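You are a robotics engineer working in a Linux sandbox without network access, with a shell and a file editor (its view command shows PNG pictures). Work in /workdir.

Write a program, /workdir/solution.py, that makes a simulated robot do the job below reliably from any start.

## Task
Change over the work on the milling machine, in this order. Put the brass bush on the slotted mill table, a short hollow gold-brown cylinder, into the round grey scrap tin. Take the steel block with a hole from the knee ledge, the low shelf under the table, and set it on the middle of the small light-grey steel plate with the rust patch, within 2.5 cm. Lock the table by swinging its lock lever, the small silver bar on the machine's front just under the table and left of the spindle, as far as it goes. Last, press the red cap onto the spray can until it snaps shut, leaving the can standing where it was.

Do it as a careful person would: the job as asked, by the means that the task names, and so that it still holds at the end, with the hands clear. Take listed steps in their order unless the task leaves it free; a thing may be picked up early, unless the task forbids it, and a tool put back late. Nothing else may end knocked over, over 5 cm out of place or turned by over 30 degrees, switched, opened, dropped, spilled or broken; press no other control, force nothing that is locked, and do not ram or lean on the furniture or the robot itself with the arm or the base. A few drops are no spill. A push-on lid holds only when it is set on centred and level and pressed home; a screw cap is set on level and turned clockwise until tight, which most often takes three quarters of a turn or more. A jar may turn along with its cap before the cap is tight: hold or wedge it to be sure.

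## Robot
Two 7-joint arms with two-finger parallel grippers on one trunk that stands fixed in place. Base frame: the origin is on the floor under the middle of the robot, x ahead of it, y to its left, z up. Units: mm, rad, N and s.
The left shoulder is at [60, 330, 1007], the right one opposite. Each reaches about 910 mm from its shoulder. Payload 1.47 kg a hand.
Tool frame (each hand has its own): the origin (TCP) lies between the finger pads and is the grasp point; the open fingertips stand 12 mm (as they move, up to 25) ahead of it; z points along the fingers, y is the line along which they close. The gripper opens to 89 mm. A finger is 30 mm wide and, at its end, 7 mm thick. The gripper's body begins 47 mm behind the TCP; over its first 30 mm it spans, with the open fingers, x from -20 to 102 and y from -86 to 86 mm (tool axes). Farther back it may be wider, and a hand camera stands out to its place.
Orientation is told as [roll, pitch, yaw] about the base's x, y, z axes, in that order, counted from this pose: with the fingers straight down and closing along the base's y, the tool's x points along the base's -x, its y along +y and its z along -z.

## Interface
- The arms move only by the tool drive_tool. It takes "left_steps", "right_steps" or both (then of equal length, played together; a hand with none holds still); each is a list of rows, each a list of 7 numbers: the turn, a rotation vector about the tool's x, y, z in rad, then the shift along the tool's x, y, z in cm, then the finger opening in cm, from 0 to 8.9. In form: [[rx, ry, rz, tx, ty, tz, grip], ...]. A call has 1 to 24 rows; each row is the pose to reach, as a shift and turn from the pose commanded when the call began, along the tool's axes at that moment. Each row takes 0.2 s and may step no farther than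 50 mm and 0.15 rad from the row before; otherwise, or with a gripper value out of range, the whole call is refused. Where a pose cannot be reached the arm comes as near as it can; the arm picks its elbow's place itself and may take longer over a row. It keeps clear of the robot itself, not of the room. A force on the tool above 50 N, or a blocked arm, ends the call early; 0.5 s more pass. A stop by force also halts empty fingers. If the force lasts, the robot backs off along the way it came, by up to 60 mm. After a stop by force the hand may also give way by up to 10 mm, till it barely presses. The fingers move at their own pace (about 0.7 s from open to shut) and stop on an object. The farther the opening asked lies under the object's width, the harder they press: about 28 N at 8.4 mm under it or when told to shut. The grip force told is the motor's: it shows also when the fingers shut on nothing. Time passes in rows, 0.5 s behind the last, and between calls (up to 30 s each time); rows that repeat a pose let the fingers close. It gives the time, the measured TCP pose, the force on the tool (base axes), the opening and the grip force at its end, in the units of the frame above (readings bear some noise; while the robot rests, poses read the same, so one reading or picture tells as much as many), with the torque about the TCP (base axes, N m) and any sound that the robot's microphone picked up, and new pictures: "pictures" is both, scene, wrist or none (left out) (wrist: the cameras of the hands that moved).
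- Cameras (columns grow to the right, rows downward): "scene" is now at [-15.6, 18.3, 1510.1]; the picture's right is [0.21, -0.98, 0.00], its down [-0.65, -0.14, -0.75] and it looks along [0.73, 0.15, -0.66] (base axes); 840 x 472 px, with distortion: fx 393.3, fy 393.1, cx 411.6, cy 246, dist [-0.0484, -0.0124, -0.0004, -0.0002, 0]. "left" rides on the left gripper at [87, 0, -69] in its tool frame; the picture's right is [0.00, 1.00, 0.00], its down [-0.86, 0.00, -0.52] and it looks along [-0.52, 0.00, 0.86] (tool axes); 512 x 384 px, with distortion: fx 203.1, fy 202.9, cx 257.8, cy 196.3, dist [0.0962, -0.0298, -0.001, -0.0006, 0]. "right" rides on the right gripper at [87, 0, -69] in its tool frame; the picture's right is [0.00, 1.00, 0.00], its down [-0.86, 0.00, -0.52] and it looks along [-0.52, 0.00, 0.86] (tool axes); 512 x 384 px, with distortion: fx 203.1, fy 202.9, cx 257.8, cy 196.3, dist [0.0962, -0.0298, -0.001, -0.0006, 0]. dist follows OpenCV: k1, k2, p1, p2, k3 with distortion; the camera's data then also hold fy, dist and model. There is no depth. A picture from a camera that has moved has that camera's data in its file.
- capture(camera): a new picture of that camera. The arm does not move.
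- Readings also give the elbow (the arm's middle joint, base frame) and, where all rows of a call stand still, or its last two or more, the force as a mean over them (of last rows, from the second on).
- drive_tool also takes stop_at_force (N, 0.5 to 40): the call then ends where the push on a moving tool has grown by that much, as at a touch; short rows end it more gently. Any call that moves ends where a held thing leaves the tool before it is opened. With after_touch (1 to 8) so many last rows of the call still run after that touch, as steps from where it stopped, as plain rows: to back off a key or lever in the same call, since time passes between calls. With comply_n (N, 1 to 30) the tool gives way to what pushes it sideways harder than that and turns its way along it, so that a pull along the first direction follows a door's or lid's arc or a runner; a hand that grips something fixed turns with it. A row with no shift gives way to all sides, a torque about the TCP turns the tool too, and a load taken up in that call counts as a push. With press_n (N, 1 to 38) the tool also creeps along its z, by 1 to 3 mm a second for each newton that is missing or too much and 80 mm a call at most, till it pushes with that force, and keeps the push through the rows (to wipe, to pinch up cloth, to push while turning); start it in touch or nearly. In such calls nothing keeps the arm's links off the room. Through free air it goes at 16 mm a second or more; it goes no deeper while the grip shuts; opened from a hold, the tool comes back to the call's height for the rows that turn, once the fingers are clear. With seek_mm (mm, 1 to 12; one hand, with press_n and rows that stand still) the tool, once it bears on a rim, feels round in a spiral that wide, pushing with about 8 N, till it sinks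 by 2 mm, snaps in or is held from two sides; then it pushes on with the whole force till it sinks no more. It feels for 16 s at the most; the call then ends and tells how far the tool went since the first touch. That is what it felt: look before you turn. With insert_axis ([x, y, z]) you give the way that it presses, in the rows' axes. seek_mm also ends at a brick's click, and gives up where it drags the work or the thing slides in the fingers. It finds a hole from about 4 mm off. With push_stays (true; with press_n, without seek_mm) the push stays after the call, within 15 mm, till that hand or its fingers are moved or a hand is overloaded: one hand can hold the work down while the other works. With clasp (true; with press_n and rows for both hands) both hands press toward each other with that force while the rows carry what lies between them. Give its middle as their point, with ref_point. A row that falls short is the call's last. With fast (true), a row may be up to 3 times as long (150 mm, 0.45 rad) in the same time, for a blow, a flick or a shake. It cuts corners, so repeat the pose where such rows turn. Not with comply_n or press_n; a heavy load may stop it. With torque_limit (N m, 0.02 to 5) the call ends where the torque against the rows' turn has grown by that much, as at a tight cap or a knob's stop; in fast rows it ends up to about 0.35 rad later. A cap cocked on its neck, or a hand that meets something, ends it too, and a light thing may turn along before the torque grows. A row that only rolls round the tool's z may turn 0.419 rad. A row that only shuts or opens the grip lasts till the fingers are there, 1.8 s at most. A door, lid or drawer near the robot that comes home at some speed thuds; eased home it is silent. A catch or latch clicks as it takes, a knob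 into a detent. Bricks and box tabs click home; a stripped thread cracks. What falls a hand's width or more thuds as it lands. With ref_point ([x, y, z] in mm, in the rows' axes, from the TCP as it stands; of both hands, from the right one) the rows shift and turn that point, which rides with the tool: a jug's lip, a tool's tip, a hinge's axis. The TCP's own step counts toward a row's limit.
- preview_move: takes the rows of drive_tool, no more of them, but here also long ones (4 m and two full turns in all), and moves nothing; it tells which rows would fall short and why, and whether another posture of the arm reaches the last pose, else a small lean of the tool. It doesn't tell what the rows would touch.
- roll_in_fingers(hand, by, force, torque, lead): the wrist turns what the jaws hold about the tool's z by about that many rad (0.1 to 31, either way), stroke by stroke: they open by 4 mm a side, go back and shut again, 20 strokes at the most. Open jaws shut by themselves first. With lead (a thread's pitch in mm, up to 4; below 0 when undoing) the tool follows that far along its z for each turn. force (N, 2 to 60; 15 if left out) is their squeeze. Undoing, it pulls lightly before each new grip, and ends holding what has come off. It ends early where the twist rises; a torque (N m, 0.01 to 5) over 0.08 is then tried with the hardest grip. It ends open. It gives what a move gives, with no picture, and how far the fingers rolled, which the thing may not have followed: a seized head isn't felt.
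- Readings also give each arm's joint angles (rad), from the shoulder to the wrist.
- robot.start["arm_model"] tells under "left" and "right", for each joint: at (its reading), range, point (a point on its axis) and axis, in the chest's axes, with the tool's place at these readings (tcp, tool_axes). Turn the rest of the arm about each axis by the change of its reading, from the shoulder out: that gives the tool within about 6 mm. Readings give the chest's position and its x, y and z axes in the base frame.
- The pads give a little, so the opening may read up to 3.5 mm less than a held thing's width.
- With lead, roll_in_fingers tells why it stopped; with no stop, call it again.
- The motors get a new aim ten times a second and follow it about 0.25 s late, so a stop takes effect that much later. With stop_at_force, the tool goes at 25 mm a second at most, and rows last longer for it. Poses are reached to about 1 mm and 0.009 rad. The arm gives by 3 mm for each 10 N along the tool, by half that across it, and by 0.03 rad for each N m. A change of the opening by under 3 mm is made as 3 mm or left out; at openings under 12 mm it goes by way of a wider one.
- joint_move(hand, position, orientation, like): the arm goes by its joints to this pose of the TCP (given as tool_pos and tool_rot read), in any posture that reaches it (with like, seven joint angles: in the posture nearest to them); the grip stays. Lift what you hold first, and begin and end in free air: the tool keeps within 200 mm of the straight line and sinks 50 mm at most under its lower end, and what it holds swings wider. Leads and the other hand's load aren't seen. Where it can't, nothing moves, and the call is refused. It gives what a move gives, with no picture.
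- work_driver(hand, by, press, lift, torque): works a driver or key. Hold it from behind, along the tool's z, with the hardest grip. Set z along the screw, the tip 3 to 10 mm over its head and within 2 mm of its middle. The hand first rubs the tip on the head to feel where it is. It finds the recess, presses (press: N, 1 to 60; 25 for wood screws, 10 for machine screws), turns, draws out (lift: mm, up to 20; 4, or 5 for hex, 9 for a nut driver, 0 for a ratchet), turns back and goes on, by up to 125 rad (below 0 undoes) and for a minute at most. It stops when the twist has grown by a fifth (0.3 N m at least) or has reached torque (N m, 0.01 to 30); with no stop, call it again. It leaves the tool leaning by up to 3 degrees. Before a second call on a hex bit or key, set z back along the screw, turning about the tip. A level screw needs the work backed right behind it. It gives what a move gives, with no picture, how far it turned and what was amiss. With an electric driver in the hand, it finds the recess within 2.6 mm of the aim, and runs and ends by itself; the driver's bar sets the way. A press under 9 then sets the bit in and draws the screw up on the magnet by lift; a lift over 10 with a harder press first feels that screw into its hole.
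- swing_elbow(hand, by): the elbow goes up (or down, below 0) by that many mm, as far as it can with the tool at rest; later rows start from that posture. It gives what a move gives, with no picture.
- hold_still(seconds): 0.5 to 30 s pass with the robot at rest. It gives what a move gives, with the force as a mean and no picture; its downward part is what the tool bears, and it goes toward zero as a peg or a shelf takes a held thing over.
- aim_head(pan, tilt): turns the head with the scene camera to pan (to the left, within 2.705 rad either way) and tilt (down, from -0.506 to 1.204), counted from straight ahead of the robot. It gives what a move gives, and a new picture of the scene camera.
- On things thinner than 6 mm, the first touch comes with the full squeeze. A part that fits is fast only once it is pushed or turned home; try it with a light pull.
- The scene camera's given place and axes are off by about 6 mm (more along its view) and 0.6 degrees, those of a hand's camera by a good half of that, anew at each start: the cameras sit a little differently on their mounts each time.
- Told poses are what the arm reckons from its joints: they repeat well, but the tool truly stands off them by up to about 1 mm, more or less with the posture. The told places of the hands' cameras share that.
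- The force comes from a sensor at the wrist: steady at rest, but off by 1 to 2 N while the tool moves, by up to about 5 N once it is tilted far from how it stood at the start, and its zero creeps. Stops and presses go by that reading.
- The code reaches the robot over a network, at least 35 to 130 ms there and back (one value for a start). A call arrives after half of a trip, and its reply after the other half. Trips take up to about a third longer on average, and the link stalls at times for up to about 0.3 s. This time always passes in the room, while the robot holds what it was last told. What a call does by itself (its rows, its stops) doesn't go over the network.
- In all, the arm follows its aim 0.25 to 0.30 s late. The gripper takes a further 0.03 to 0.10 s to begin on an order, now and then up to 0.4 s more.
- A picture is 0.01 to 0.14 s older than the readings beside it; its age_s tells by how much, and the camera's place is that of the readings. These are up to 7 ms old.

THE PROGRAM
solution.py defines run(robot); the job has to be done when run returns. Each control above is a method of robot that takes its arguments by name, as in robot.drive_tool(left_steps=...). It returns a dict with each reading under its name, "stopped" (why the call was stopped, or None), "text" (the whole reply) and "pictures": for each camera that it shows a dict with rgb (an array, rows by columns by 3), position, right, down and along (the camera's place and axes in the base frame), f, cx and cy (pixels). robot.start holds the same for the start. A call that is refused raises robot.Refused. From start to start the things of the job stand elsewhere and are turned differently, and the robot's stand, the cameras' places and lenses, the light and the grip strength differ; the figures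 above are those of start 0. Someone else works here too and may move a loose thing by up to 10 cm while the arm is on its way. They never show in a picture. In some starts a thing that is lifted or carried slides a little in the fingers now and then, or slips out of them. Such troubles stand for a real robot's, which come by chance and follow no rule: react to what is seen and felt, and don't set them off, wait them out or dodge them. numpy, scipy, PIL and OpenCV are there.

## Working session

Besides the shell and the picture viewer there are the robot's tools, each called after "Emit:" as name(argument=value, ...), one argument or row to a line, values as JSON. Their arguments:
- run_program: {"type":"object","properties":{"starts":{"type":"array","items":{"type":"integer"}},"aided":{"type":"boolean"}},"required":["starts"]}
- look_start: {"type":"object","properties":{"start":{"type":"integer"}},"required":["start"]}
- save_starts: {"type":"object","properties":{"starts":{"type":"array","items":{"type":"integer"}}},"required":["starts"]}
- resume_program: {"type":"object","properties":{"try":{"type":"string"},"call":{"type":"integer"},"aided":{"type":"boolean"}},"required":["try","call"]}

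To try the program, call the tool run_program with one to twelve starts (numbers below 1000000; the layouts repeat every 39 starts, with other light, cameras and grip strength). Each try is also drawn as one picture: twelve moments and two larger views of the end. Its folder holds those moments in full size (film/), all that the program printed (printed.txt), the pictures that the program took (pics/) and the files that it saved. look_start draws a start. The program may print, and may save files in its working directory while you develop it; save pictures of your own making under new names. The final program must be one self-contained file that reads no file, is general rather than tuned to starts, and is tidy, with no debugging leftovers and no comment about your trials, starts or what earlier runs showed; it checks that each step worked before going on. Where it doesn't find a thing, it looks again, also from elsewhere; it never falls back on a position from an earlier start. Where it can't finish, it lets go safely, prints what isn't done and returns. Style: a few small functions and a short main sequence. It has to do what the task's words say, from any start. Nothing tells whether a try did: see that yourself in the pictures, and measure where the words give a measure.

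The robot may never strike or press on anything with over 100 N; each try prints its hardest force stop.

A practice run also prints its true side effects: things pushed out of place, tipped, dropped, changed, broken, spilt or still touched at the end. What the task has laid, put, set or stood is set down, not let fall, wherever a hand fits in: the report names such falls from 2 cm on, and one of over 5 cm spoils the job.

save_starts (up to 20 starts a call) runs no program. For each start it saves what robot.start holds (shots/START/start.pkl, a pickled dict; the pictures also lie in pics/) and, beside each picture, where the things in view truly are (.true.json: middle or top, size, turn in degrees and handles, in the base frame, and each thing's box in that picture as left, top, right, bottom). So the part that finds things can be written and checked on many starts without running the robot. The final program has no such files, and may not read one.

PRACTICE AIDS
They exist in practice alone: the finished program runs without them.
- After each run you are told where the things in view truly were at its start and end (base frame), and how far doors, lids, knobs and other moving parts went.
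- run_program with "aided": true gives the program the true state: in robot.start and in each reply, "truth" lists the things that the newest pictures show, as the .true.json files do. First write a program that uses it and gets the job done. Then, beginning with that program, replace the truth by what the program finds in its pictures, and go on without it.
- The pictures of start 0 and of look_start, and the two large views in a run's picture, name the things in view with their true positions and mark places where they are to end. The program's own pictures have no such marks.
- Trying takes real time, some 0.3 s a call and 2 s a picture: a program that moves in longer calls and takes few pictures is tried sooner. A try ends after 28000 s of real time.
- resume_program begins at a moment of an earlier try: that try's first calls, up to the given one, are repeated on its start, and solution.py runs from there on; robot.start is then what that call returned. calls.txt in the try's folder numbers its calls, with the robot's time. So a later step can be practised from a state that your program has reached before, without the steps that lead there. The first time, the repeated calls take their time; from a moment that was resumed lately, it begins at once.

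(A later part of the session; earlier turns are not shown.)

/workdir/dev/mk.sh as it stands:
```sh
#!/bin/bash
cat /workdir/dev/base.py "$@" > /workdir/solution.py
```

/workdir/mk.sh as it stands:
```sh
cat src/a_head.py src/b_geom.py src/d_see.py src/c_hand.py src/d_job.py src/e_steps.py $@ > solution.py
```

```bash
cd /workdir && sh mk.sh && wc -l solution.py && awk 'length>120' solution.py | head && cat solution.py
```

```text
980 solution.py
"""Change over the work on the milling machine: bush into the tin, block onto the plate, lock the table, cap the can.

Places are in the machine's frame, which is found in the first pictures: origin on the floor under the spindle,
x into the machine, y to its left, z up, in mm. A thing's place is (x, y, height of its top, turn).
"""
import contextlib
import itertools
import math
from dataclasses import dataclass, replace
from functools import cached_property

import cv2
import numpy as np
from scipy.spatial.transform import Rotation
from scipy.stats import gmean

UP = np.array([0.0, 0.0, 1.0])
TOOL_AT_ZERO = np.diag([-1.0, 1.0, -1.0])
OPEN = 89.0
ATTEMPTS = 5

# The machine's build.
TABLE_Z, LEDGE_Z = 940.0, 728.0
CLEAR_Z = 1070.0  # above the low things on the table
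PORCH_X = -240.0  # free space in front of the table
SHAFT_Y = 124.0  # where the hand goes up and down there, so that what it lifts stays over a bare part of the ledge
LEVER_PIVOT = np.array([-155.0, 145.0, 815.0])
LEVER_TRAVEL = math.radians(70)
LEVER_BOX = (-165, -152, 86, 148, 809, 825, 7)  # round the open lever

# Where a hand goes to look over the table and the ledge.
LEFT, MIDDLE, RIGHT = (PORCH_X, 260, 1150), (PORCH_X, 30, 1150), (PORCH_X, -220, 1200)
FAR_LEFT, FAR_RIGHT = (PORCH_X, 380, 1120), (PORCH_X, -320, 1230)
LEDGE, LEDGE_RIGHT = (PORCH_X, SHAFT_Y, 960), (PORCH_X - 30, 30, 900)

# What the arms keep clear of, as boxes with rounded corners: x from, to, y from, to, z from, to, radius.
MACHINE = [
    (-177, 120, -445, 490, 882, 940, 0),        # table
    (-130, 80, -530, -460, 770, 985, 0),        # handwheels
    (-130, 80, 505, 600, 770, 985, 0),
    (-140, 120, -275, 266, 740, 882, 0),        # saddle
    (-195, -140, -212, -192, 790, 845, 0),      # saddle lock lever
    (-277, 120, -168, 164, 0, 728, 0),          # knee
    (-390, -277, -90, 90, 0, 690, 0),           # its handwheel
    (-260, -195, -140, 0, 728, 762, 0),         # air gun
    (-110, 60, -72, 95, 940, 965, 0),           # fixture, its clamps and studs
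    (-10, 45, -160, 165, 940, 995, 0),
    (15, 15, 124, 124, 940, 1045, 12),
    (15, 15, -112, -112, 940, 1045, 12),
    (0, 0, 0, 0, 1025, 1090, 18),               # cutter and spindle
    (0, 0, 0, 0, 1085, 1400, 78),
    (-174, 400, -120, 100, 1380, 2100, 0),      # head
    (190, 500, -120, 120, 0, 2100, 0),          # column
    (-100, -15, -160, -70, 1310, 1400, 0),      # quill lock lever
    (25, 25, -240, -120, 1403, 1477, 37),       # feed lever
    (-70, 25, -340, -260, 1440, 1560, 10),
    (-290, -70, -510, -330, 1520, 1750, 10),
    (-105, -105, 175, 175, 1405, 1650, 80),     # lamp
    (-1600, -235, -1400, -520, 0, 1000, 0),     # bench and what stands on it
]
# The robot's own platform and mast, its shoulders, and its arms when they are parked, in the base frame.
TRUNK = [(-150, 175, -440, 440, 0, 745, 0), (-60, -60, 0, 0, 0, 1650, 50)]
SHOULDERS = [(60, 60, 330, 330, 0, 1085, 80), (60, 60, -330, -330, 0, 1085, 80)]
PARKED = {"left": [(20, 60, 240, 330, 1085, 1400, 70), (60, 220, 330, 720, 1120, 1400, 70)],
          "right": [(20, 60, -330, -240, 1085, 1400, 70), (60, 220, -720, -330, 1120, 1400, 70)]}


class Failed(Exception):
    """A step, or one attempt at it, did not work."""


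# ---------------------------------------------------------------- geometry

def about_z(angle):
    return Rotation.from_rotvec(UP * angle).as_matrix()


def wrap(angle, period):
    return (angle + period / 2) % period - period / 2


def aim(heading, tilt):
    """Tool axes with the fingers leaning forward by tilt along heading, and the camera on top."""
    return Rotation.from_euler("ZYZ", [heading, math.pi - tilt, math.pi]).as_matrix()


def tips_ahead(opening):
    """How far the fingertips, which swing on links, stand ahead of the TCP."""
    return math.sqrt(55 ** 2 - (opening / 2 - 9) ** 2) - 30


def hand_balls(opening):
    """Balls (x, y, z, radius) in the tool frame that cover the hand; the fingers count as thin."""
    half, tip = opening / 2, tips_ahead(opening)
    balls = [(92, 0, -78, 27), (60, 0, -105, 14), (0, 0, -140, 44), (0, 0, -190, 46), (0, 0, -245, 54)]
    for side in (1, -1):
        balls += [(x, side * (half + 4), tip - back, 0) for x in (-9, 9) for back in (6, 32)]
        balls += [(0, side * (half + 24), tip - 62, 18), (0, side * (half / 2 + 46), -65, 18),
                  (0, side * 22, -68, 22), (0, side * 14, -100, 36)]
    return np.array(balls, float)


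def room_to(boxes, centres, radii):
    """The smallest gap between boxes and each set of balls."""
    boxes = np.array(boxes, float)
    at = centres[:, :, None, :]
    out = np.maximum(np.maximum(boxes[:, 0:6:2] - at, at - boxes[:, 1:6:2]), 0)
    level = np.maximum(np.hypot(out[..., 0], out[..., 1]) - boxes[:, 6], 0)
    gap = np.hypot(level, out[..., 2])
    return (np.where(gap > 0, gap, -5).min(2) - radii).min(1)


class Arm:
    """Kinematics of one arm in the machine's frame, for many postures at once."""

    def __init__(self, start, name, frame):
        model, chest = start["arm_model"][name], np.array(start["chest position"])
        self.frame = frame
        self.rest = np.array(model["at"])
        self.points = frame.point(np.array(model["point"]) + chest)
        self.axes = np.array(model["axis"]) @ frame.axes
        self.tcp = frame.point(np.array(model["tcp"]) + chest)
        self.tool = frame.axes.T @ np.array(model["tool_axes"]).T
        self.low, self.high = np.array(model["range"]).T
        self.low[3] = 0.42  # the elbow is straight here
        self.shoulder = self.points[0]
        self.body = TRUNK + PARKED["right" if name == "left" else "left"]

    def forward(self, joints):
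        turn, shift = np.tile(np.eye(3), (len(joints), 1, 1)), np.zeros((len(joints), 3))
        points, axes = [], []
        for point, axis, angle in zip(self.points, self.axes, (joints - self.rest).T):
            points.append(turn @ point + shift)
            axes.append(turn @ axis)
            turn = turn @ Rotation.from_rotvec(np.outer(angle, axis)).as_matrix()
            shift = points[-1] - turn @ point
        return turn @ self.tcp + shift, turn @ self.tool, np.stack(points, 1), np.stack(axes, 1)

    def inverse(self, joints, places, turns, rounds):
        """Least-motion steps toward the poses, as the robot takes them; also the miss in mm."""
        for left in range(rounds, -1, -1):
            tcp, tool, points, axes = self.forward(joints)
            miss = np.hstack([(places - tcp) / 300, Rotation.from_matrix(turns @ tool.transpose(0, 2, 1)).as_rotvec()])
            if not left:
                return joints, 300 * np.linalg.norm(miss, axis=1)
            slope = np.concatenate([np.cross(axes, tcp[:, None] - points) / 300, axes], 2)
            pull = np.linalg.solve(slope.transpose(0, 2, 1) @ slope + 1e-3 * np.eye(6), miss[..., None])
            step = (slope @ pull)[..., 0]
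            joints = np.clip(joints + step / np.maximum(1, abs(step).max(1, keepdims=True) / 0.3), self.low, self.high)

    def elbow_up(self, places, turns, lean):
        """Postures for the poses with the elbow up, leaning sideways by about lean."""
        wrist = places - 247 * turns[:, :, 2] - self.shoulder
        joints = np.tile([0, -0.2, 0, 1.9, 0, 0.8, 0.0], (len(places), 1))
        joints[:, 0] = (np.arctan2(wrist[:, 1], wrist[:, 0]) + self.frame.yaw + lean) * self.axes[0, 2]
        joints[:, 2] = -lean * self.axes[0, 2]
        return self.inverse(joints, places, turns, 25)[0]

    def posture(self, heading, lean, elbow, wrist):
        return np.array([(heading + self.frame.yaw) * self.axes[0, 2], lean, 0, elbow, 0, wrist, 0])

    def way(self, start, goal, boxes, variant=0):
        """Postures from start to goal in short hops: direct if there is room, else with the hand drawn in."""
        hands = self.forward(np.array([start, goal]))[0] - self.shoulder
        first, last = (self.posture(math.atan2(y, x), -0.75, 2.15, 1.8) for x, y, _ in hands)
        plain = np.array([[start, one, two, goal] for one in (start, first, last) for two in (first, last, goal)])
        varied = np.tile(plain, (8, 1, 1))
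        varied[:, 1:3] += np.random.default_rng(variant).normal(0, 0.2, (len(varied), 2, 7))
        ways = np.clip(varied if variant else np.vstack([plain, varied]), self.low, self.high)
        passed = np.linspace(ways[:, :-1], ways[:, 1:], 11, axis=2)[:, :, 1:]
        rooms = self.room(passed.reshape(-1, 7), OPEN, boxes).reshape(len(ways), -1)
        lengths = np.linalg.norm(np.diff(ways, axis=1), axis=2)
        price = (np.repeat(lengths, 10, 1) * (1 + (np.maximum(55 - rooms, 0) / 15) ** 3)).sum(1)
        price[-len(varied):] *= 1.3
        if rooms[price.argmin()].min() < 3:
            return None
        hops = [np.linspace(a, b, 2 + int(abs(b - a)[:6].max()))[1:]
                for a, b in itertools.pairwise(ways[price.argmin()]) if abs(b - a).max() > 0.01]
        return np.vstack(hops or [goal])

    def room(self, joints, opening, boxes):
        """The smallest gap between each posture and the boxes or the rest of the robot."""
        tcp, tool, points, _ = self.forward(joints)
        balls = hand_balls(opening)
        hand = np.concatenate([tcp[:, None] + balls[:, :3] @ tool.transpose(0, 2, 1), points[:, 5:6]], 1)
        radii = np.append(balls[:, 3], 62)
        links = np.stack([points[:, 3] + share * (points[:, 5] - points[:, 3]) for share in (0, 0.3, 0.65)], 1)
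        return np.min([room_to(boxes, hand, radii), room_to(boxes, links, 72),
                       room_to(self.body + SHOULDERS, self.frame.to_base(hand), radii),
                       room_to(self.body, self.frame.to_base(links), 72)], 0)

    def trace(self, joints, routes, boxes):
        """Follow routes of (place, axes, opening); gives the least room (mm) and joint slack (rad) on each."""
        room, slack = np.full(len(joints), np.inf), np.full(len(joints), np.inf)
        for leg in zip(*routes):
            places, turns, openings = (np.array(part) for part in zip(*leg))
            tcp, tool, _, _ = self.forward(joints)
            swing = Rotation.from_matrix(turns @ tool.transpose(0, 2, 1)).as_rotvec()
            count = 1 + int(max(np.linalg.norm(places - tcp, axis=1).max() / 40, abs(swing).max() / 0.2))
            for share in np.arange(1, count + 1) / count:
                joints, miss = self.inverse(joints, tcp + share * (places - tcp),
                                            Rotation.from_rotvec(share * swing).as_matrix() @ tool, 3)
                room = np.minimum(room, self.room(joints, openings[0], boxes))
                free = np.minimum(joints - self.low, self.high - joints).min(1)
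                slack = np.minimum(slack, np.where(miss < 2, free, -1))
        return room, slack


class Frame:
    """Where the machine stands in the base frame."""

    def __init__(self, x=0.0, y=0.0, yaw=0.0):
        self.origin, self.yaw, self.axes = np.array([x, y, 0.0]), yaw, about_z(yaw)

    def point(self, in_base):
        return (in_base - self.origin) @ self.axes

    def to_base(self, point):
        return point @ self.axes.T + self.origin


# ---------------------------------------------------------------- seeing

class View:
    """A picture made ready for matching: undistorted, with its brightness, tints and edge directions."""

    def __init__(self, picture, frame, eye_error=0, cast=0):
        lens = np.array([[picture["f"], 0, picture["cx"]], [0, picture["fy"], picture["cy"]], [0, 0, 1]])
        twice = np.diag([2, 2, 1]) @ lens
        height, width, _ = picture["rgb"].shape
        maps = cv2.initUndistortRectifyMap(lens, np.array(picture["dist"]), None, twice, (2 * width, 2 * height), 5)
        rgb = cv2.remap(np.float32(picture["rgb"]), *maps, cv2.INTER_LINEAR, borderValue=[np.nan] * 3)
        logs = np.log(cv2.GaussianBlur(rgb, (9, 9), 1.4) + 8)
        slope = cv2.Sobel(logs, -1, 1, 0) + 1j * cv2.Sobel(logs, -1, 0, 1)
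        busy = cv2.GaussianBlur(np.nan_to_num(abs(slope) ** 2).sum(2), (0, 0), 5)
        edge = np.nan_to_num(slope ** 2).sum(2) / (busy + 0.02)
        self.edge = edge * (1 / (abs(edge) + 0.7))  # its phase is twice the direction across the edge
        self.light = logs.mean(2)
        self.tint = logs[..., 0] - logs[..., 1] + 1j * (logs[..., 1] - logs[..., 2]) - cast
        self.eye = frame.point(np.array(picture["position"])) + eye_error
        self.matrix = np.float32(twice @ np.array([picture[axis] for axis in ("right", "down", "along")]) @ frame.axes)

    def pixels(self, points):
        """Column + i row of each point."""
        u, v, depth = np.moveaxis(np.float32(points - self.eye) @ self.matrix.T, -1, 0)
        return (u + 1j * v) / np.maximum(depth, 1e-3)

    def read(self, layer, pixels):
        """The layer's values there, and NaN outside the picture."""
        rows, columns = np.rint(pixels.imag), np.rint(pixels.real)
        inside = (rows >= 0) & (rows < layer.shape[0]) & (columns >= 0) & (columns < layer.shape[1])
        return np.where(inside, layer[np.int32(rows * inside), np.int32(columns * inside)], np.nan)

    def edge_fit(self, strokes):
        """How well edges in the picture run along each set of short strokes, from -1 to 1."""
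        ends = self.pixels(strokes)
        along = ends[..., 1] - ends[..., 0] + 1e-6
        fit = -(self.read(self.edge, ends.mean(-1)) * along.conj() / along).real
        return np.nan_to_num(fit).mean(-1)

    def contrast_fit(self, pairs):
        """How well the first points of each set of pairs are lighter than the second, from -1 to 1."""
        light = self.read(self.light, self.pixels(pairs))
        return np.nan_to_num(np.tanh(1.5 * (light[..., 0] - light[..., 1]))).mean(-1)

    def tint_fit(self, points, tint):
        """How well each set of points shows a tint (redness, its spread, yellowness, its spread), from 0 to 1."""
        seen = self.read(self.tint, self.pixels(points))
        off = ((seen.real - tint[0]) / tint[1]) ** 2 + ((seen.imag - tint[2]) / tint[3]) ** 2
        return np.nan_to_num(1 / (1 + off ** 2)).mean(-1)


def strokes(*corners, count):
    """Short strokes, as pairs of points, along the straight lines through the corners."""
    points = np.vstack([np.linspace(a, b, count + 1)[:-1] for a, b in itertools.pairwise(corners)] + [corners[-1]])
    return np.stack([points[:-1], points[1:]], 1)


def ring(radius, depth, count=24, arc=math.pi):
    """Strokes round a level circle under a thing's top; an arc is the part that faces the camera."""
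    return strokes(*[(radius * math.cos(a), radius * math.sin(a), -depth) for a in np.linspace(-arc, arc, count + 1)],
                   count=1)


def mirrored(line, axis):
    return np.vstack([line, line * np.where(np.arange(3) == axis, -1, 1)])


def sides(half_x, half_y, count):
    """The two pairs of opposite sides of a rectangle."""
    return [mirrored(strokes((-half_x, half_y, 0), (half_x, half_y, 0), count=count), 1),
< truncated lines 294-637 >
... the things, and of the bulky ones not seen so far, the hand's camera shows."""
        view = hand.view()
        found = {name for name in names | {"tin", "plate", "can", "cap"} - set(self.seen) if self.spot(view, name)}
        if "cap" in found and self.seen["cap"][2] > TABLE_Z + KINDS["can"].height:
            self.seen["can"] = self.seen["cap"] - [0, 0, CAP.rest, 0]
            found.add("can")
        return found

    def look(self, hand, name):
        """See the thing afresh from close by; gives how far it is from where it was last seen."""
        before = self.seen[name]
        for view in hand.views():
            if self.spot(view, name):
                return np.linalg.norm((self.seen[name] - before)[:3])
        raise Failed(f"the {name} is not where it was")


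# ---------------------------------------------------------------- carrying

@dataclass
class Errand:
    """How a thing is taken and set down on its target."""
    thing: str
    target: str
    grips: list         # tilt of the hand in degrees and depth under the thing's top, best first
    gape: float         # of the fingers on the way to it
    play: float         # by how much they open beyond its width to let go
    carry: float        # height of the thing's top on the way
    rest: float         # height of its top over the target's when it is down
    overlap: float      # how far the hand reaches down past the target's top
    within: float       # how near the target's middle it has to end
    stand_off: float    # from where the camera sees the target past the thing
    views: tuple        # from where to look for both


BUSH = Errand("bush", "tin", [(15, 20), (22, 19), (30, 14), (15, 10), (22, 10), (38, 8)], gape=70, play=5,
              carry=1062, rest=-3, overlap=60, within=28, stand_off=25, views=(LEFT, FAR_LEFT, MIDDLE, RIGHT))
BLOCK = Errand("block", "plate", [(tilt, 9) for tilt in (35, 45, 55, 63, 72)], gape=62, play=20, carry=1030,
               rest=36, overlap=0, within=17, stand_off=135, views=(LEFT, LEDGE, LEDGE_RIGHT, FAR_LEFT, MIDDLE))
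CAP = Errand("cap", "can", [(tilt, 14) for tilt in (42, 50, 34, 58)], gape=OPEN, play=23, carry=1162,
             rest=15, overlap=35, within=5, stand_off=95, views=(RIGHT, FAR_RIGHT, MIDDLE, LEFT))


def view_routes(place):
    best = 55 if place[2] > 1000 else 40
    for heading, tilt in itertools.product((0, -0.4, 0.4, -0.8, 0.8), (best, best - 10, best - 20, best + 10)):
        pose = np.array(place, float), aim(heading, math.radians(tilt)), OPEN
        yield 8 * abs(heading) + abs(best - tilt) / 4, [pose]


def scan_from(job, place, names):
    """Which of the things are seen from that place; none if no hand gets there."""
    with contextlib.suppress(Failed):
        hand, _ = begin_best(job.hands, lambda hand: view_routes(place), job.boxes())
        hand.grip(OPEN)
        return job.scan(hand, names)
    return set()


def is_home(job, errand):
    """Look from one place after another till the thing and its target are both seen; is it on the target's middle?"""
    missing = {errand.thing, errand.target}
    for place in errand.views:
        missing -= scan_from(job, place, missing)
        if not missing:
            x, y, z, _ = job.seen[errand.thing] - job.seen[errand.target]
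            return math.hypot(x, y) < errand.within and abs(z - errand.rest) < 20
    raise Failed("did not find the " + " and the ".join(sorted(missing)))


def way_in(place, height):
    """Corners of the way from the porch to a place: across the table, or down past its edge."""
    if place[2] > TABLE_Z:
        return [np.array([PORCH_X, place[1], height]), np.array([place[0], place[1], height]), place]
    return [np.array([PORCH_X, SHAFT_Y, height]), np.array([PORCH_X, SHAFT_Y, place[2]]), place]


def level(direction):
    return direction - UP * direction[2]


def put_routes(job, hand, errand, axes, hold):
    """Routes (look, above, down, clear) that keep the thing level; hold is its top's middle in the tool frame."""
    goal, width = job.seen[errand.target][:3] + UP * errand.rest, job.kinds[errand.thing].width
    for off in (0, -0.5, 0.5):
        turn = aim(hand.bearing(goal) + off, math.acos(-axes[2, 2]))
        down = goal - turn @ hold
        above = down + UP * (errand.carry - goal[2])
        look = above - errand.stand_off * about_z(hand.bearing(goal) + off)[:, 0]
        clear = down + UP * max(60, CLEAR_Z - down[2])
        yield 4 * abs(off), [(look, turn, width), (above, turn, width),
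                             (down, turn, width + errand.play), (clear, turn, width + errand.play)]


def grasp_headings(hand, spot, period):
    """(Price, heading) near the hand's bearing, square to a thing's sides or so nearly that it will follow."""
    bearing = hand.bearing(spot)
    if not period:
        return [(4 * abs(off), bearing + off) for off in np.arange(-5, 6) * 0.3]
    squares = wrap(spot[3] - bearing, math.pi / 2) + np.array([-1, 0, 1]) * math.pi / 2
    return [(4 * abs(off + skew) + 40 * abs(skew), bearing + off + skew)
            for off in squares for skew in (0, -0.2, 0.2) if abs(off + skew) < 1.7]


def room_for(box, place, axes, opening):
    """The gap between a box and the hand in a pose."""
    balls = hand_balls(opening)
    return room_to([box], place + balls[None, :, :3] @ axes.T, balls[:, 3])[0]


def hover_over(grasp, axes, opening):
    """From where the hand looks before it grasps; lower and farther back where the lever is in the way."""
    places = (grasp + up * UP - back * level(axes[:, 2]) for up, back in ((58, 35), (36, 60)))
    return max(places, key=lambda place: min(room_for(LEVER_BOX, place, axes, opening), 16))


def fetch_routes(job, hand, errand):
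    """Routes from the porch to the hover (third pose), the grasp, up to carrying height and on to the target."""
    spot, kind = job.seen[errand.thing], job.kinds[errand.thing]
    headings = grasp_headings(hand, spot, kind.period)
    for (rank, (tilt, depth)), (price, heading) in itertools.product(enumerate(errand.grips), headings):
        axes = aim(heading, math.radians(tilt))
        hold = depth * axes[2] + [0, 0, tips_ahead(kind.width) - 13]
        grasp = spot[:3] - axes @ hold
        height = grasp[2] + errand.carry - spot[2]
        route = [(place, axes, errand.gape)
                 for place in way_in(hover_over(grasp, axes, errand.gape), height + 25) + [grasp]]
        route += [(place, axes, kind.width) for place in way_in(grasp + 18 * UP, height)[::-1]]
        if spot[2] > TABLE_Z:
            route[-1] = route[-2]
        price += max(8 - room_for(job.box(errand.target), *route[3]), 0) ** 2
        price += 0.2 * max(12 - min(room_for(LEVER_BOX, *pose) for pose in route[2:5]), 0) ** 2
        for extra, rest in put_routes(job, hand, errand, axes, hold):
            yield 1.5 * rank + price + extra, route + rest


def fetch(job, errand):
    """Take the thing, looking at it afresh from just above, and lift it; gives the hand."""
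    hand, route = begin_best(job.hands, lambda hand: fetch_routes(job, hand, errand), job.boxes(errand))
    hand.grip(errand.gape)
    hand.follow(route[1:3])
    for _ in range(ATTEMPTS):
        moved = job.look(hand, errand.thing)
        route = best_from_here(hand, [(price, route[2:]) for price, route in fetch_routes(job, hand, errand)],
                               job.boxes(errand))
        hand.follow(route[:1])
        if moved < 12:
            break
    job.touched.add(errand.thing)
    hand.follow(route[1:2], stop_at_force=8)
    width = hand.grip(0)
    if not 0.7 < width / job.kinds[errand.thing].width < 1.2:
        hand.grip(errand.gape)
        raise Failed(f"the fingers shut to {width:.0f} mm, not on the {errand.thing}")
    hand.trail = []
    hand.follow(route[2:5])
    return hand


def hold_of(hand, errand):
    """Where the middle of the held thing's top is, in the tool frame."""
    kind = hand.job.kinds[errand.thing]
    pose, fit = find_held(hand.view(), kind, hand)
    if not hand.holding or fit < kind.least / 2:
        raise Failed(f"the {errand.thing} is not in the fingers as it was taken")
    return (pose[:3] - hand.place) @ hand.axes


def lower(job, hand, errand):
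    """Carry the held thing over its target, looking at both afresh, and lower it till it bears."""
    hold = hold_of(hand, errand)
    for _ in range(ATTEMPTS):
        route = best_from_here(hand, list(put_routes(job, hand, errand, hand.axes, hold)), job.boxes(errand))
        hand.follow(route[:1])
        if job.look(hand, errand.target) < 12:
            break
    axes, goal = route[0][1], job.seen[errand.target][:3] + UP * errand.rest
    down = goal - axes @ hold_of(hand, errand)
    hand.move(down + UP * (errand.carry - goal[2]), axes)
    touched = hand.line(down - 30 * UP, axes, step=5, stop_at_force=3)
    if not touched or not hand.holding or hand.place[2] > down[2] + 16:
        raise Failed(f"the {errand.thing} did not come to rest on the {errand.target}")


def withdraw(hand):
    """Rise above the things on the table; from under it, come out to the porch first."""
    place = hand.place
    if place[2] < CLEAR_Z:
        corners = way_in(place, CLEAR_Z)
        for corner in corners[1:2] if place[2] > TABLE_Z else corners[1::-1]:
            hand.move(corner)


def recover(hand):
    """After a mishap: set what is still held back where it came from, and get clear."""
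    if hand.holding and hand.trail:
        (place, axes), *back = hand.trail
        for pose in back[::-1]:
            hand.line(*pose)
        hand.line(place - 8 * UP, axes, step=5, stop_at_force=4)
    if hand.holding:
        hand.grip(min(hand.read("gripper_width") + 20, OPEN))
    if hand.place[2] < LEDGE_Z + 35:
        hand.line(hover_over(hand.place, hand.axes, hand.opening), stop_at_force=8)
    withdraw(hand)


def press_shut(job, hand):
    """Press the held cap down bit by bit till it is heard to snap; then ease off."""
    for _ in range(12):
        if "snap" in job.heard or hand.force[2] > 32 or hand.line(hand.place - 4 * UP, step=2):
            break
    if "snap" not in job.heard:
        raise Failed("the cap did not snap shut")
    hand.line(hand.place + UP * 0.7 * hand.force[2], step=4)


def bring(job, errand):
    """Take the thing to its target, leave it there, and see that it stays."""
    hand = fetch(job, errand)
    lower(job, hand, errand)
    if errand is CAP:
        press_shut(job, hand)
    hand.grip(min(job.kinds[errand.thing].width + errand.play, OPEN))
    hand.line(hand.place + 60 * UP, step=15)
    job.seen[errand.thing] = job.seen[errand.target] + [0, 0, errand.rest, 0]
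    withdraw(hand)
    if not is_home(job, errand):
        raise Failed(f"the {errand.thing} is off the middle of the {errand.target}")


# ---------------------------------------------------------------- the steps

def find_work(job):
    """Find the machine in the hands' pictures, from higher up if need be, and the tall things on its table."""
    for _ in range(ATTEMPTS):
        frame, fit = find_machine([hand.view() for hand in job.hands])
        if fit > 0.25:
            job.frame = frame
            return scan_from(job, RIGHT, set())
        for hand in job.hands:
            hand.line(hand.place + [-10, 0, 20])
    raise Failed("did not find the milling machine")


def scrap_bush(job):
    if not is_home(job, BUSH):
        bring(job, BUSH)


def set_block(job):
    if not is_home(job, BLOCK):
        bring(job, BLOCK)


def cap_can(job):
    if not (is_home(job, CAP) and "snap" in job.heard):
        job.heard = ""
        bring(job, CAP)


def see_lever(hand):
    """The lever's pivot and angle."""
    for view in hand.views():
        pose, fit = find_lever(view)
        if fit > 0.55:
            return pose[:3], pose[3]
    raise Failed("did not find the lever")


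def lever_strokes(pivot, axes):
    """TCP places for two strokes of the shut fingers: down on the bar while it goes lightly, then,
    for leverage where it gets stiff, with their side against its very end."""
    def stroke(angles, reach, finger):
        return [pivot + Rotation.from_rotvec([angle, 0, 0]).apply([-14, -reach, 4.5]) - axes @ finger
                for angle in angles]
    return stroke(np.linspace(-0.2, 0.88, 7), 50, [-15, -7, 13]), stroke((0.8, LEVER_TRAVEL), 61, [-1, -9, 13])


def lever_routes(pivot):
    for heading, tilt in itertools.product((0, -0.3, 0.3), (74, 66)):
        axes = aim(heading, math.radians(tilt))
        light, stiff = lever_strokes(pivot, axes)
        places = way_in(light[0] - [75, 0, 0], 1060) + light[::3] + stiff
        yield 10 * abs(heading) + (74 - tilt) / 4, [(place, axes, 0) for place in places]


def push_home(hand, way, firm, most):
    """Push harder bit by bit, straight along way, till a firm push gains no more ground; then ease off."""
    free = hand.force
    for _ in range(45):
        before, push = hand.place, free - hand.force
        stopped = hand.line(before + 3.3 * way - 0.3 * (push - (push @ way) * way))
        push = free - hand.force
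        if stopped or push @ way > most or (push @ way > firm and (hand.place - before) @ way < 0.2):
            break
    hand.line(hand.place - 0.6 * push)


def lock_table(job):
    """Swing the lever round till it gives no more, and see that it stands at its stop."""
    hand, route = begin_best(job.hands, lambda hand: lever_routes(LEVER_PIVOT), job.boxes())
    hand.grip(0)
    hand.follow(route[1:3])
    axes = route[0][1]
    light, stiff = lever_strokes(see_lever(hand)[0], axes)
    hand.move(light[0], axes, stop_at_force=8)
    beside = stiff[0] - [0, 12, 0]
    for place in [*light[1:], beside + 14 * UP, beside]:
        hand.line(place, axes)
    push_home(hand, np.array([0, 0.92, -0.39]), firm=33, most=43)
    hand.line(beside, axes)
    hand.move(route[2][0] - 20 * UP, axes)
    if see_lever(hand)[1] < LEVER_TRAVEL - 0.07:
        raise Failed("the lever is short of its stop")
    withdraw(hand)


def attempt(job, step):
    """Try a step a few times, starting from a fresh look each time; tells whether it worked."""
    for _ in range(ATTEMPTS):
        try:
            step(job)
            return True
        except (Failed, job.robot.Refused) as trouble:
            print(f"{step.__name__}: {trouble}")
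        for hand in job.hands:
            with contextlib.suppress(Failed, job.robot.Refused):
                recover(hand)
    return False


def park(job):
    for hand in job.hands:
        hand.park()


def run(robot):
    steps = [(scrap_bush, "bush into the tin"), (set_block, "block onto the plate"),
             (lock_table, "lock the table"), (cap_can, "cap onto the can")]
    job = Job(robot)
    if attempt(job, find_work):
        while steps and attempt(job, steps[0][0]):
            steps.pop(0)
        attempt(job, park)
    print("Not done: " + "; ".join(words for _, words in steps) if steps else "All done.")
```

```bash
cd /workdir && sed -n 290,640p solution.py
```

```text
    """The two pairs of opposite sides of a rectangle."""
    return [mirrored(strokes((-half_x, half_y, 0), (half_x, half_y, 0), count=count), 1),
            mirrored(strokes((half_x, -half_y, 0), (half_x, half_y, 0), count=count), 0)]


@dataclass
class Kind:
    """What a thing looks like, from the middle of its top."""
    width: float
    height: float
    period: float   # of its symmetry; 0 if it is round
    least: float    # fit that counts as a sighting
    grounds: list   # x from, to, y from, to and z of what it may stand on
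    lines: list     # sets of strokes, each of which has to show as edges
    faces: list     # (strokes, tint) that have to show; the first does not depend on the turn
    barrel: float = 0  # the radius of a round thing that lies on its side

    def placed(self, view, poses, points):
        """The points for each pose; a round thing is turned about its axis to face the camera."""
        centres = poses[:, :3] - UP * self.barrel
        x, y, z = (view.eye - centres).T
        turn = poses[:, 3] if self.period else np.arctan2(y, x)
        roll = np.arctan2(x * np.cos(turn) + y * np.sin(turn), z) * bool(self.barrel)
        axes = np.float32(Rotation.from_euler("zy", np.stack([-turn, -roll], 1)).as_matrix())
        placed = np.float32(points.reshape(-1, 3) + UP * self.barrel) @ axes + np.float32(centres[:, None])
        return placed.reshape(len(poses), *points.shape)

    def tint_fits(self, view, poses):
        return (view.tint_fit(self.placed(view, poses, points[:, 0]), tint) for points, tint in self.faces)

    def fit(self, view, poses):
        edges = [view.edge_fit(self.placed(view, poses, line)) for line in self.lines]
        return gmean(np.maximum(edges, 0.01)) * gmean(np.array(list(self.tint_fits(view, poses))) + 0.05)


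BRASS, RUST, RED = (0.23, 0.11, 0.52, 0.28), (0.26, 0.2, 0.2, 0.18), (1, 0.5, 0.11, 0.2)
STEEL, OLIVE, CREAM = (-0.01, 0.07, -0.04, 0.08), (0.014, 0.045, 0.148, 0.045), (0.04, 0.07, 0.09, 0.09)
ON_TABLE, ON_PLATE, ON_CAN = ((-170, 110, -400, 450, z) for z in (TABLE_Z, TABLE_Z + 16, TABLE_Z + 130))
ON_LEDGE = (-277, -150, -168, 164, LEDGE_Z)
KINDS = {
    "cap": Kind(66, 46, 0, 0.18, [ON_TABLE, ON_CAN], [np.vstack([ring(31, 3, 32), ring(33, 46, 12, 1.3)])],
                [(np.vstack([ring(27, 1, 8), ring(32, 15, 6, 1.2), ring(32, 38, 6, 1.2)]), RED)]),
    "can": Kind(66, 161, 0, 0.14, [ON_TABLE],
                [np.vstack([ring(8, 2, 10), ring(13, 10, 8), ring(16, 12, 8), ring(32, 34, 32),
                            mirrored(strokes((4, 32, -40), (4, 32, -150), count=8), 1)])],
                [(np.vstack([ring(3, 0, 4), ring(22, 24, 8)]), CREAM), (ring(32.5, 155, 8, 0.9), RED)]),
    "bush": Kind(42, 45, 0, 0.28, [ON_TABLE, ON_PLATE], [ring(21, 2), ring(13.8, 1)], [(ring(17, 0, 12), BRASS)]),
    "tin": Kind(86, 60, 0, 0.34, [ON_TABLE], [ring(42, 0, 48)],
                [(np.vstack([ring(37, 0, 16), ring(38, 25, 12)]), OLIVE)]),
    "plate": Kind(140, 16, math.pi, 0.32, [ON_TABLE], sides(70, 50, 12),
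                  [(np.vstack([ring(12, 0, 3), ring(24, 0, 12) * [1.5, 1, 1]]), RUST),
                   (np.vstack(sides(65, 45, 6)), STEEL)]),
    "block": Kind(42, 36, math.pi / 2, 0.37, [ON_LEDGE, ON_TABLE, ON_PLATE], [*sides(20, 20, 8), ring(5.8, 2, 16)],
                  [(ring(16, 0, 12), STEEL)]),
}
# How a thing may lie after it has slipped from the fingers: upside down, or on its side.
TUMBLED = {"bush": [
    Kind(42, 45, 0, 0.3, [ON_TABLE, ON_PLATE], [np.vstack([ring(21, 0), ring(21, 44, 6, 1.2)])],
         [(np.vstack([ring(17, 0, 10), ring(7, 0, 4)]), BRASS)]),
    Kind(45, 42, math.pi, 0.3, [ON_TABLE, ON_PLATE],
         [mirrored(strokes((21, -20, -21), (21, 20, -21), count=12), 0),
          mirrored(ring(21, 0, 12, 1.4)[..., [1, 2, 0]] + (0, 22, -21), 1)], [(ring(16, 3, 12), BRASS)], barrel=21),
]}


def grid(*axes):
    return np.stack(np.meshgrid(*axes), -1).reshape(-1, len(axes))


def best_pose(fit, poses, steps):
    """The best fitting pose and its fit: the best of the given poses are improved in ever finer steps."""
    nudges = np.unique(grid(*[(-step, 0, step) for step in steps]), axis=0)
    for share, keep in ((0.6, 60), (0.4, 20), (0.25, 6), (0.15, 3), (0.1, 1), (0, 1)):
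        fits = np.concatenate([fit(part) for part in np.array_split(poses, 1 + len(poses) // 4000)])
        poses = (poses[np.argsort(-fits)[:keep], None] + share * nudges).reshape(-1, len(steps))
    return poses[0], fits.max()


def find(view, kind):
    """Where in the picture's reach the thing stands best, and how well it fits there."""
    spots = np.vstack([grid(np.arange(x0, x1, 3), np.arange(y0, y1, 3), z + kind.height, 0)
                       for x0, x1, y0, y1, z in kind.grounds])
    spots = spots[(np.linalg.norm(spots[:, :3] - view.eye, axis=1) < 480) & (spots[:, 2] < view.eye[2] - 50)]
    spots = spots[next(kind.tint_fits(view, spots)) > 0.25] if len(spots) else spots
    if not len(spots):
        return None, 0
    poses = spots[:, None] + np.outer(np.arange(0, kind.period or 0.1, 0.175), [0, 0, 0, 1])
    return best_pose(lambda poses: kind.fit(view, poses), poses.reshape(-1, 4), (3, 3, 0, 0.15 * bool(kind.period)))


def find_held(view, kind, hand):
    """Where the top of the thing is between the fingers, which may squash a round one, and how well it fits there."""
    places = hand.place + grid(np.arange(-24, 25, 2), 0, np.arange(-18, 35, 2)) @ hand.axes.T
    turns = math.atan2(hand.axes[0, 1], -hand.axes[1, 1]) + np.arange(0, kind.period or 0.1, math.pi / 2)
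    poses = np.vstack([np.insert(places, 3, turn, axis=1) for turn in turns])
    if not kind.period:
        squash = [1, min(1, hand.read("gripper_width") / kind.width), 1]
        kind = replace(kind, period=math.pi, lines=[line * squash for line in kind.lines])
    return best_pose(lambda poses: kind.fit(view, poses), poses, (2, 2, 2, 0))


def calibrate(view, hand):
    """By how a hand's camera shows the open grey fingers: how far it sits off its told place, and its colour cast."""
    outline = mirrored(np.vstack([
        strokes((15, 52.7, -25), (15, 51.3, 9), count=12), strokes((15, 45, 11), (15, 51.3, 11), count=4),
        strokes((11, 44.5, 11), (-11, 44.5, 11), count=6), strokes((-15, 44.5, 7), (-15, 44.5, -23), count=10),
        ring(3.8, 0, 12)[..., ::-1] + (17, 52.6, -35.4)]), 1)
    error, _ = best_pose(lambda errors: view.edge_fit((outline - errors[:, None, None]) @ hand.axes.T + hand.place),
                         grid(*[np.arange(-14.0, 15)] * 3), (1, 1, 1))
    grey = mirrored(grid(15, np.arange(47, 51), np.arange(-22, 5)), 1)
    return error, np.nanmean(view.read(view.tint, view.pixels((grey - error) @ hand.axes.T + hand.place)))


def border(start, end, lighter, count):
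    """Pairs of points, the lighter one first, on both sides of a straight border."""
    across = np.multiply.outer([[1, -1], [0.4, -0.4]], lighter)
    return (np.linspace(start, end, count)[:, None, None] + across).reshape(-1, 2, 3)


MACHINE_MARKS = np.vstack([
    border((-162.5, -370, TABLE_Z), (-162.5, 400, TABLE_Z), (-7, 0, 0), 16),    # the table's front rim and gutter
    border((-181, -420, TABLE_Z), (-181, 460, TABLE_Z), (7, 0, 0), 10),
    *[border((x + side, -360, TABLE_Z), (x + side, 390, TABLE_Z), (side, 0, 0), 6)  # its slots
      for x in (-152.5, -95, -30, 33) for side in (6.5, -6.5)],
    *[border((-140, y, TABLE_Z), (80, y, TABLE_Z), (0, side, 0), 6)             # the pockets at its ends
      for y, side in ((452, 16), (403, -16), (-378, 12))],
    border((-180, 120, LEDGE_Z), (-150, 120, LEDGE_Z), (0, -16, 0), 4),         # the cover of the knee's ways
    border((-180, -146, LEDGE_Z), (-150, -146, LEDGE_Z), (0, 16, 0), 4),
    border((-161, 135, 815), (-161, 135, 815), (0, -9, 0), 3),                  # the ends of the lock lever
    border((-169, 81, 815), (-169, 81, 815), (0, 9, 0), 3),
])


def find_machine(views):
    """The machine's frame and its fit, from views in the base frame: the robot's stand is sought across the slots,
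    then along them."""
    def fit(stands):
        axes = np.float32(Rotation.from_rotvec(np.outer(-stands[:, 3], UP)).as_matrix())
        marks = np.float32(MACHINE_MARKS.reshape(-1, 3) - stands[:, None, :3]) @ axes
        return np.mean([view.contrast_fit(marks.reshape(len(stands), -1, 2, 3)) for view in views], 0)

    stand, quality = np.zeros(4), 0
    for _ in range(2):
        across = grid(np.arange(-1000, -500, 4), stand[1], 0, np.arange(-1.3, 1.3, 0.015))
        stand, _ = best_pose(fit, across, (4, 0, 0, 0.015))
        along = stand + grid(np.arange(-70, 71, 4), np.arange(-300, 300, 6), 0, 0)
        stand, quality = best_pose(fit, along, (4, 8, 0, 0.01))
    return Frame(*-(about_z(stand[3]) @ stand[:3])[:2], stand[3]), quality


BAR_ENDS = np.array([(-1, -5, 1.5), (-14, -62, 2)])  # from the lever's pivot, while it is open
BAR_MARKS = np.vstack([border((-46, side, 0), (-3, side, 0), (0, -0.7 * side, 0), 8) for side in (4.5, -4.5)]
                      + [border((0, -2, 0), (0, 2, 0), (-3.5, 0, 0), 5)])  # along and across the bar, from its tip


def find_lever(view):
    """The lever's pivot and angle, and how well its bright bar fits there."""
    def fit(poses):
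        turn = Rotation.from_rotvec(np.outer(poses[:, 3], [1, 0, 0]))
        root, tip = (poses[:, :3] + turn.apply(end) for end in BAR_ENDS)
        axes = np.stack([tip - root, np.cross(tip - root, tip - view.eye), tip], 1)
        axes /= np.linalg.norm(axes, axis=2, keepdims=True)
        return view.contrast_fit(BAR_MARKS @ axes[:, None] + tip[:, None, None])

    poses = grid(np.arange(-14, 15, 2), np.arange(-18, 19, 2), 0, np.arange(-0.1, 1.4, 0.05)) + [*LEVER_PIVOT, 0]
    return best_pose(fit, poses, (2, 2, 0, 0.05))


# ---------------------------------------------------------------- moving

class Hand:
    """One arm with its gripper and camera, commanded in the machine's frame."""

    def __init__(self, job, name):
        self.job, self.robot, self.name = job, job.robot, name
        self.opening, self.parked, self.trail = OPEN, False, []
        self.eye_error, self.cast = calibrate(View(self.robot.start["pictures"][name], job.frame), self)

    @cached_property
    def arm(self):
        return Arm(self.robot.start, self.name, self.job.frame)

    def view(self):
        picture = self.robot.capture(camera=self.name)["pictures"][self.name]
        return View(picture, self.job.frame, self.axes @ self.eye_error, self.cast)

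    def views(self):
        """A view from here, then others from farther back."""
        yield self.view()
        for _ in range(2):
            self.move(self.place - [35, 0, 0])
            yield self.view()

    def read(self, what):
        return np.array(self.job.reply[f"{self.name}_{what}"])

    @property
    def place(self):
        return self.job.frame.point(self.read("tool_pos"))

    @property
    def axes(self):
        return self.job.frame.axes.T @ Rotation.from_euler("xyz", self.read("tool_rot")).as_matrix() @ TOOL_AT_ZERO

    @property
    def force(self):
        return self.read("ft_force") @ self.job.frame.axes

    @property
    def holding(self):
        return self.opening == 0 and self.read("gripper_width") > 20

    def bearing(self, place):
        return math.atan2(*(place[:2] - self.arm.shoulder[:2])[::-1])

    def drive(self, poses, **limits):
        """One call through the poses; gives why it stopped early, or None."""
        place, axes = self.place, self.axes
        rows = [[*Rotation.from_matrix(axes.T @ turn).as_rotvec().tolist(), *((to - place) @ axes / 10).tolist(),
                 self.opening / 10] for to, turn in poses]
        self.job.reply = self.robot.drive_tool(**{self.name + "_steps": rows}, **limits)
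        self.job.heard += "".join(line for line in self.job.reply["text"].splitlines() if line.startswith("heard"))
        return self.job.reply["stopped"]

    def line(self, place, axes=None, step=30.0, **limits):
        """Go straight, easing in and out; gives why it stopped early, or None."""
        start, turn = self.place, self.axes
        self.trail.append((start, turn))
        swing = Rotation.from_matrix(turn.T @ (turn if axes is None else axes)).as_rotvec()
        count = math.ceil(1.57 * max(np.linalg.norm(place - start) / step, np.linalg.norm(swing) / 0.13, 0.1))
        poses = [(start + share * (place - start), turn @ Rotation.from_rotvec(share * swing).as_matrix())
                 for share in (1 - np.cos(np.arange(1, count + 1) / count * math.pi)) / 2]
        for first in range(0, count, 24):
            stopped = self.drive(poses[first:first + 24], **limits)
            if stopped:
                return stopped
        return None

    def move(self, place, axes=None, **how):
        stopped = self.line(place, axes, **how)
        if stopped or np.linalg.norm(self.place - place) > 6:
            raise Failed(f"the {self.name} hand did not get through ({stopped or 'out of reach'})")

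    def follow(self, route, **how):
        for place, axes, _ in route:
            self.move(place, axes, **how)

    def hop(self, joints):
        frame, (place, axes, _, _) = self.job.frame, self.arm.forward(joints[None])
        angles = Rotation.from_matrix(frame.axes @ axes[0] @ TOOL_AT_ZERO).as_euler("xyz")
        self.job.reply = self.robot.joint_move(hand=self.name, position=frame.to_base(place[0]).tolist(),
                                               orientation=angles.tolist(), like=joints.tolist())
        if self.job.reply["stopped"]:
            raise Failed(f"the {self.name} arm was stopped ({self.job.reply['stopped']})")

    def swing(self, goal):
        """Go by the joints into a posture, by another way if the robot refuses one; tells whether there was a way."""
        for variant in range(4):
            way = self.arm.way(self.read("joint angles"), goal, self.job.boxes(), variant)
            if way is not None:
                with contextlib.suppress(self.robot.Refused):
                    for joints in way:
                        self.hop(joints)
                    return True
        return False

    def park(self):
        """Turn the arm out to its own side, clear of the work and of the other arm."""
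        posture = self.arm.posture(1.25 if self.name == "left" else -1.25, -0.35, 1.9, 1.65)
        self.parked = self.parked or self.swing(posture)
        if not self.parked:
            raise Failed(f"no free way to park the {self.name} arm")

    def grip(self, opening):
        self.opening = opening
        self.drive([(self.place, self.axes)] * 4)
        return float(self.read("gripper_width"))


def costs(hand, options, joints, boxes):
    """The price of each (preference, route): low with room to spare and slack in the joints, endless if blocked."""
    room, slack = hand.arm.trace(joints, [route for _, route in options], boxes)
    price = np.array([preference for preference, _ in options])
    price = price + 0.1 * np.maximum(20 - room, 0) ** 2 + 150 * np.maximum(0.45 - slack, 0) ** 2
    return np.where((room > 1) & (slack > 0.03), price, np.inf)


def best_from_here(hand, options, boxes):
    """The best of the routes for a hand that goes on from its present posture."""
    price = costs(hand, options, np.tile(hand.read("joint angles"), (len(options), 1)), boxes)
    if np.isinf(price.min()):
        raise Failed("no free way on from here")
    return options[price.argmin()][1]


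def begin_best(hands, options_for, boxes):
    """Choose a hand, a posture and a route; park the other hand and bring this one to the route's start."""
    choices = []
    for hand in hands:
        options, leans = zip(*itertools.product(options_for(hand), (-0.7, 0, 0.7)))
        places, turns, _ = (np.array(part) for part in zip(*[route[0] for _, route in options]))
        joints = hand.arm.elbow_up(places, turns, np.array(leans))
        price = costs(hand, options, joints, boxes) + 2 * np.abs(leans) + abs(joints[:, 4]) + 1.5 * hand.parked
        choices += [(price[i], hand, options[i][1], joints[i]) for i in np.argsort(price)[:3] if np.isfinite(price[i])]
    for _, hand, route, joints in sorted(choices, key=lambda choice: choice[0]):
        for other in hands:
            if other is not hand:
                other.park()
        hand.parked = False
        if hand.swing(joints):
            return hand, route
    raise Failed("neither hand has a free way there")


class Job:
    """The robot's last readings, the machine's frame, and where and which way up each thing was last seen."""

    def __init__(self, robot):
        self.robot, self.reply, self.frame = robot, robot.start, Frame()
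        self.seen, self.kinds, self.touched, self.heard = {}, dict(KINDS), set(), ""
        self.hands = [Hand(self, name) for name in ("left", "right")]

    def box(self, name, cut=0):
        x, y, top, _ = self.seen[name]
        return x, x, y, y, top - self.kinds[name].height, top - cut, self.kinds[name].width / 2

    def boxes(self, errand=None):
        """What is in the way; on an errand not its thing, nor the part of its target that the hand works at."""
        cuts = {errand.thing: math.inf, errand.target: errand.overlap} if errand else {}
        return MACHINE + [self.box(name, cuts.get(name, 0)) for name in self.seen
                          if cuts.get(name, 0) < KINDS[name].height]

    def spot(self, view, name):
        """Note where the view shows the thing, if it does; half the fit will do where it was last seen."""
        sightings, tumbled = [], TUMBLED.get(name, []) if name in self.touched else []
        for kind in [KINDS[name], *tumbled]:
            pose, fit = find(view, kind)
            stayed = name in self.seen and fit > 0 and np.linalg.norm((pose - self.seen[name])[:3]) < 12
            if fit > kind.least / (2 if stayed else 1):
                sightings.append((fit / kind.least, pose, kind))
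        if sightings:
            _, self.seen[name], self.kinds[name] = max(sightings, key=lambda sighting: sighting[0])
        return bool(sightings)

    def scan(self, hand, names):
        """Which of the things, and of the bulky ones not seen so far, the hand's camera shows."""
        view = hand.view()
        found = {name for name in names | {"tin", "plate", "can", "cap"} - set(self.seen) if self.spot(view, name)}
        if "cap" in found and self.seen["cap"][2] > TABLE_Z + KINDS["can"].height:
            self.seen["can"] = self.seen["cap"] - [0, 0, CAP.rest, 0]
            found.add("can")
```

```bash
cd /workdir && ls; cat pics_mont.py; ls -d tries/037* runs/037* 2>/dev/null; find . -maxdepth 2 -name '037*'
```

```text
cam.py
capm.py
cases.py
chk.py
cp.py
dbg.py
dev
dims.py
ds.py
edit.py
ev.py
evm.py
fake.py
final_v1.py
final_v2.py
fing.py
fing2.py
fp.py
frames.py
holds.py
hv.py
hv2.py
hv3.py
kin.py
lg.py
lg2.py
log.pkl
lv.py
lv2.py
lv3.py
mk.sh
mka.sh
mm.py
mont.py
ortho.py
ov.py
p22.py
pics
pics_mont.py
plan.py
plb.py
plb2.py
plev.py
plx.py
psing.py
runs
shots
show.py
slips.py
solution.py
src
src_v1
src_v2
src_v3
src_v4
start0
t1.py
t10.py
t2.py
t3.py
t4.py
t5.py
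t6.py
t7.py
t8.py
t9.py
tab.py
tb.py
tn.py
tn2.py
v
import sys
from PIL import Image, ImageDraw
import glob,os,json
run,a,b=sys.argv[1],int(sys.argv[2]),int(sys.argv[3])
ps=[p for p in sorted(glob.glob(f'runs/{run}/pics/*.png')) if a<=int(os.path.basename(p)[:3])<=b]
m=Image.new('RGB',(384*4,288*((len(ps)+3)//4)))
for i,p in enumerate(ps):
    t=Image.open(p).convert('RGB').resize((384,288),Image.LANCZOS)
    ImageDraw.Draw(t).text((3,3),os.path.basename(p),fill='yellow'); m.paste(t,(384*(i%4),288*(i//4)))
    j=json.load(open(p[:-4]+'.json')); print(os.path.basename(p),j['position'],j['along'])
m.save('v/a.png')
runs/037_start241
runs/037_start295
runs/037_start330
./runs/037_start241
./runs/037_start330
./runs/037_start295
```

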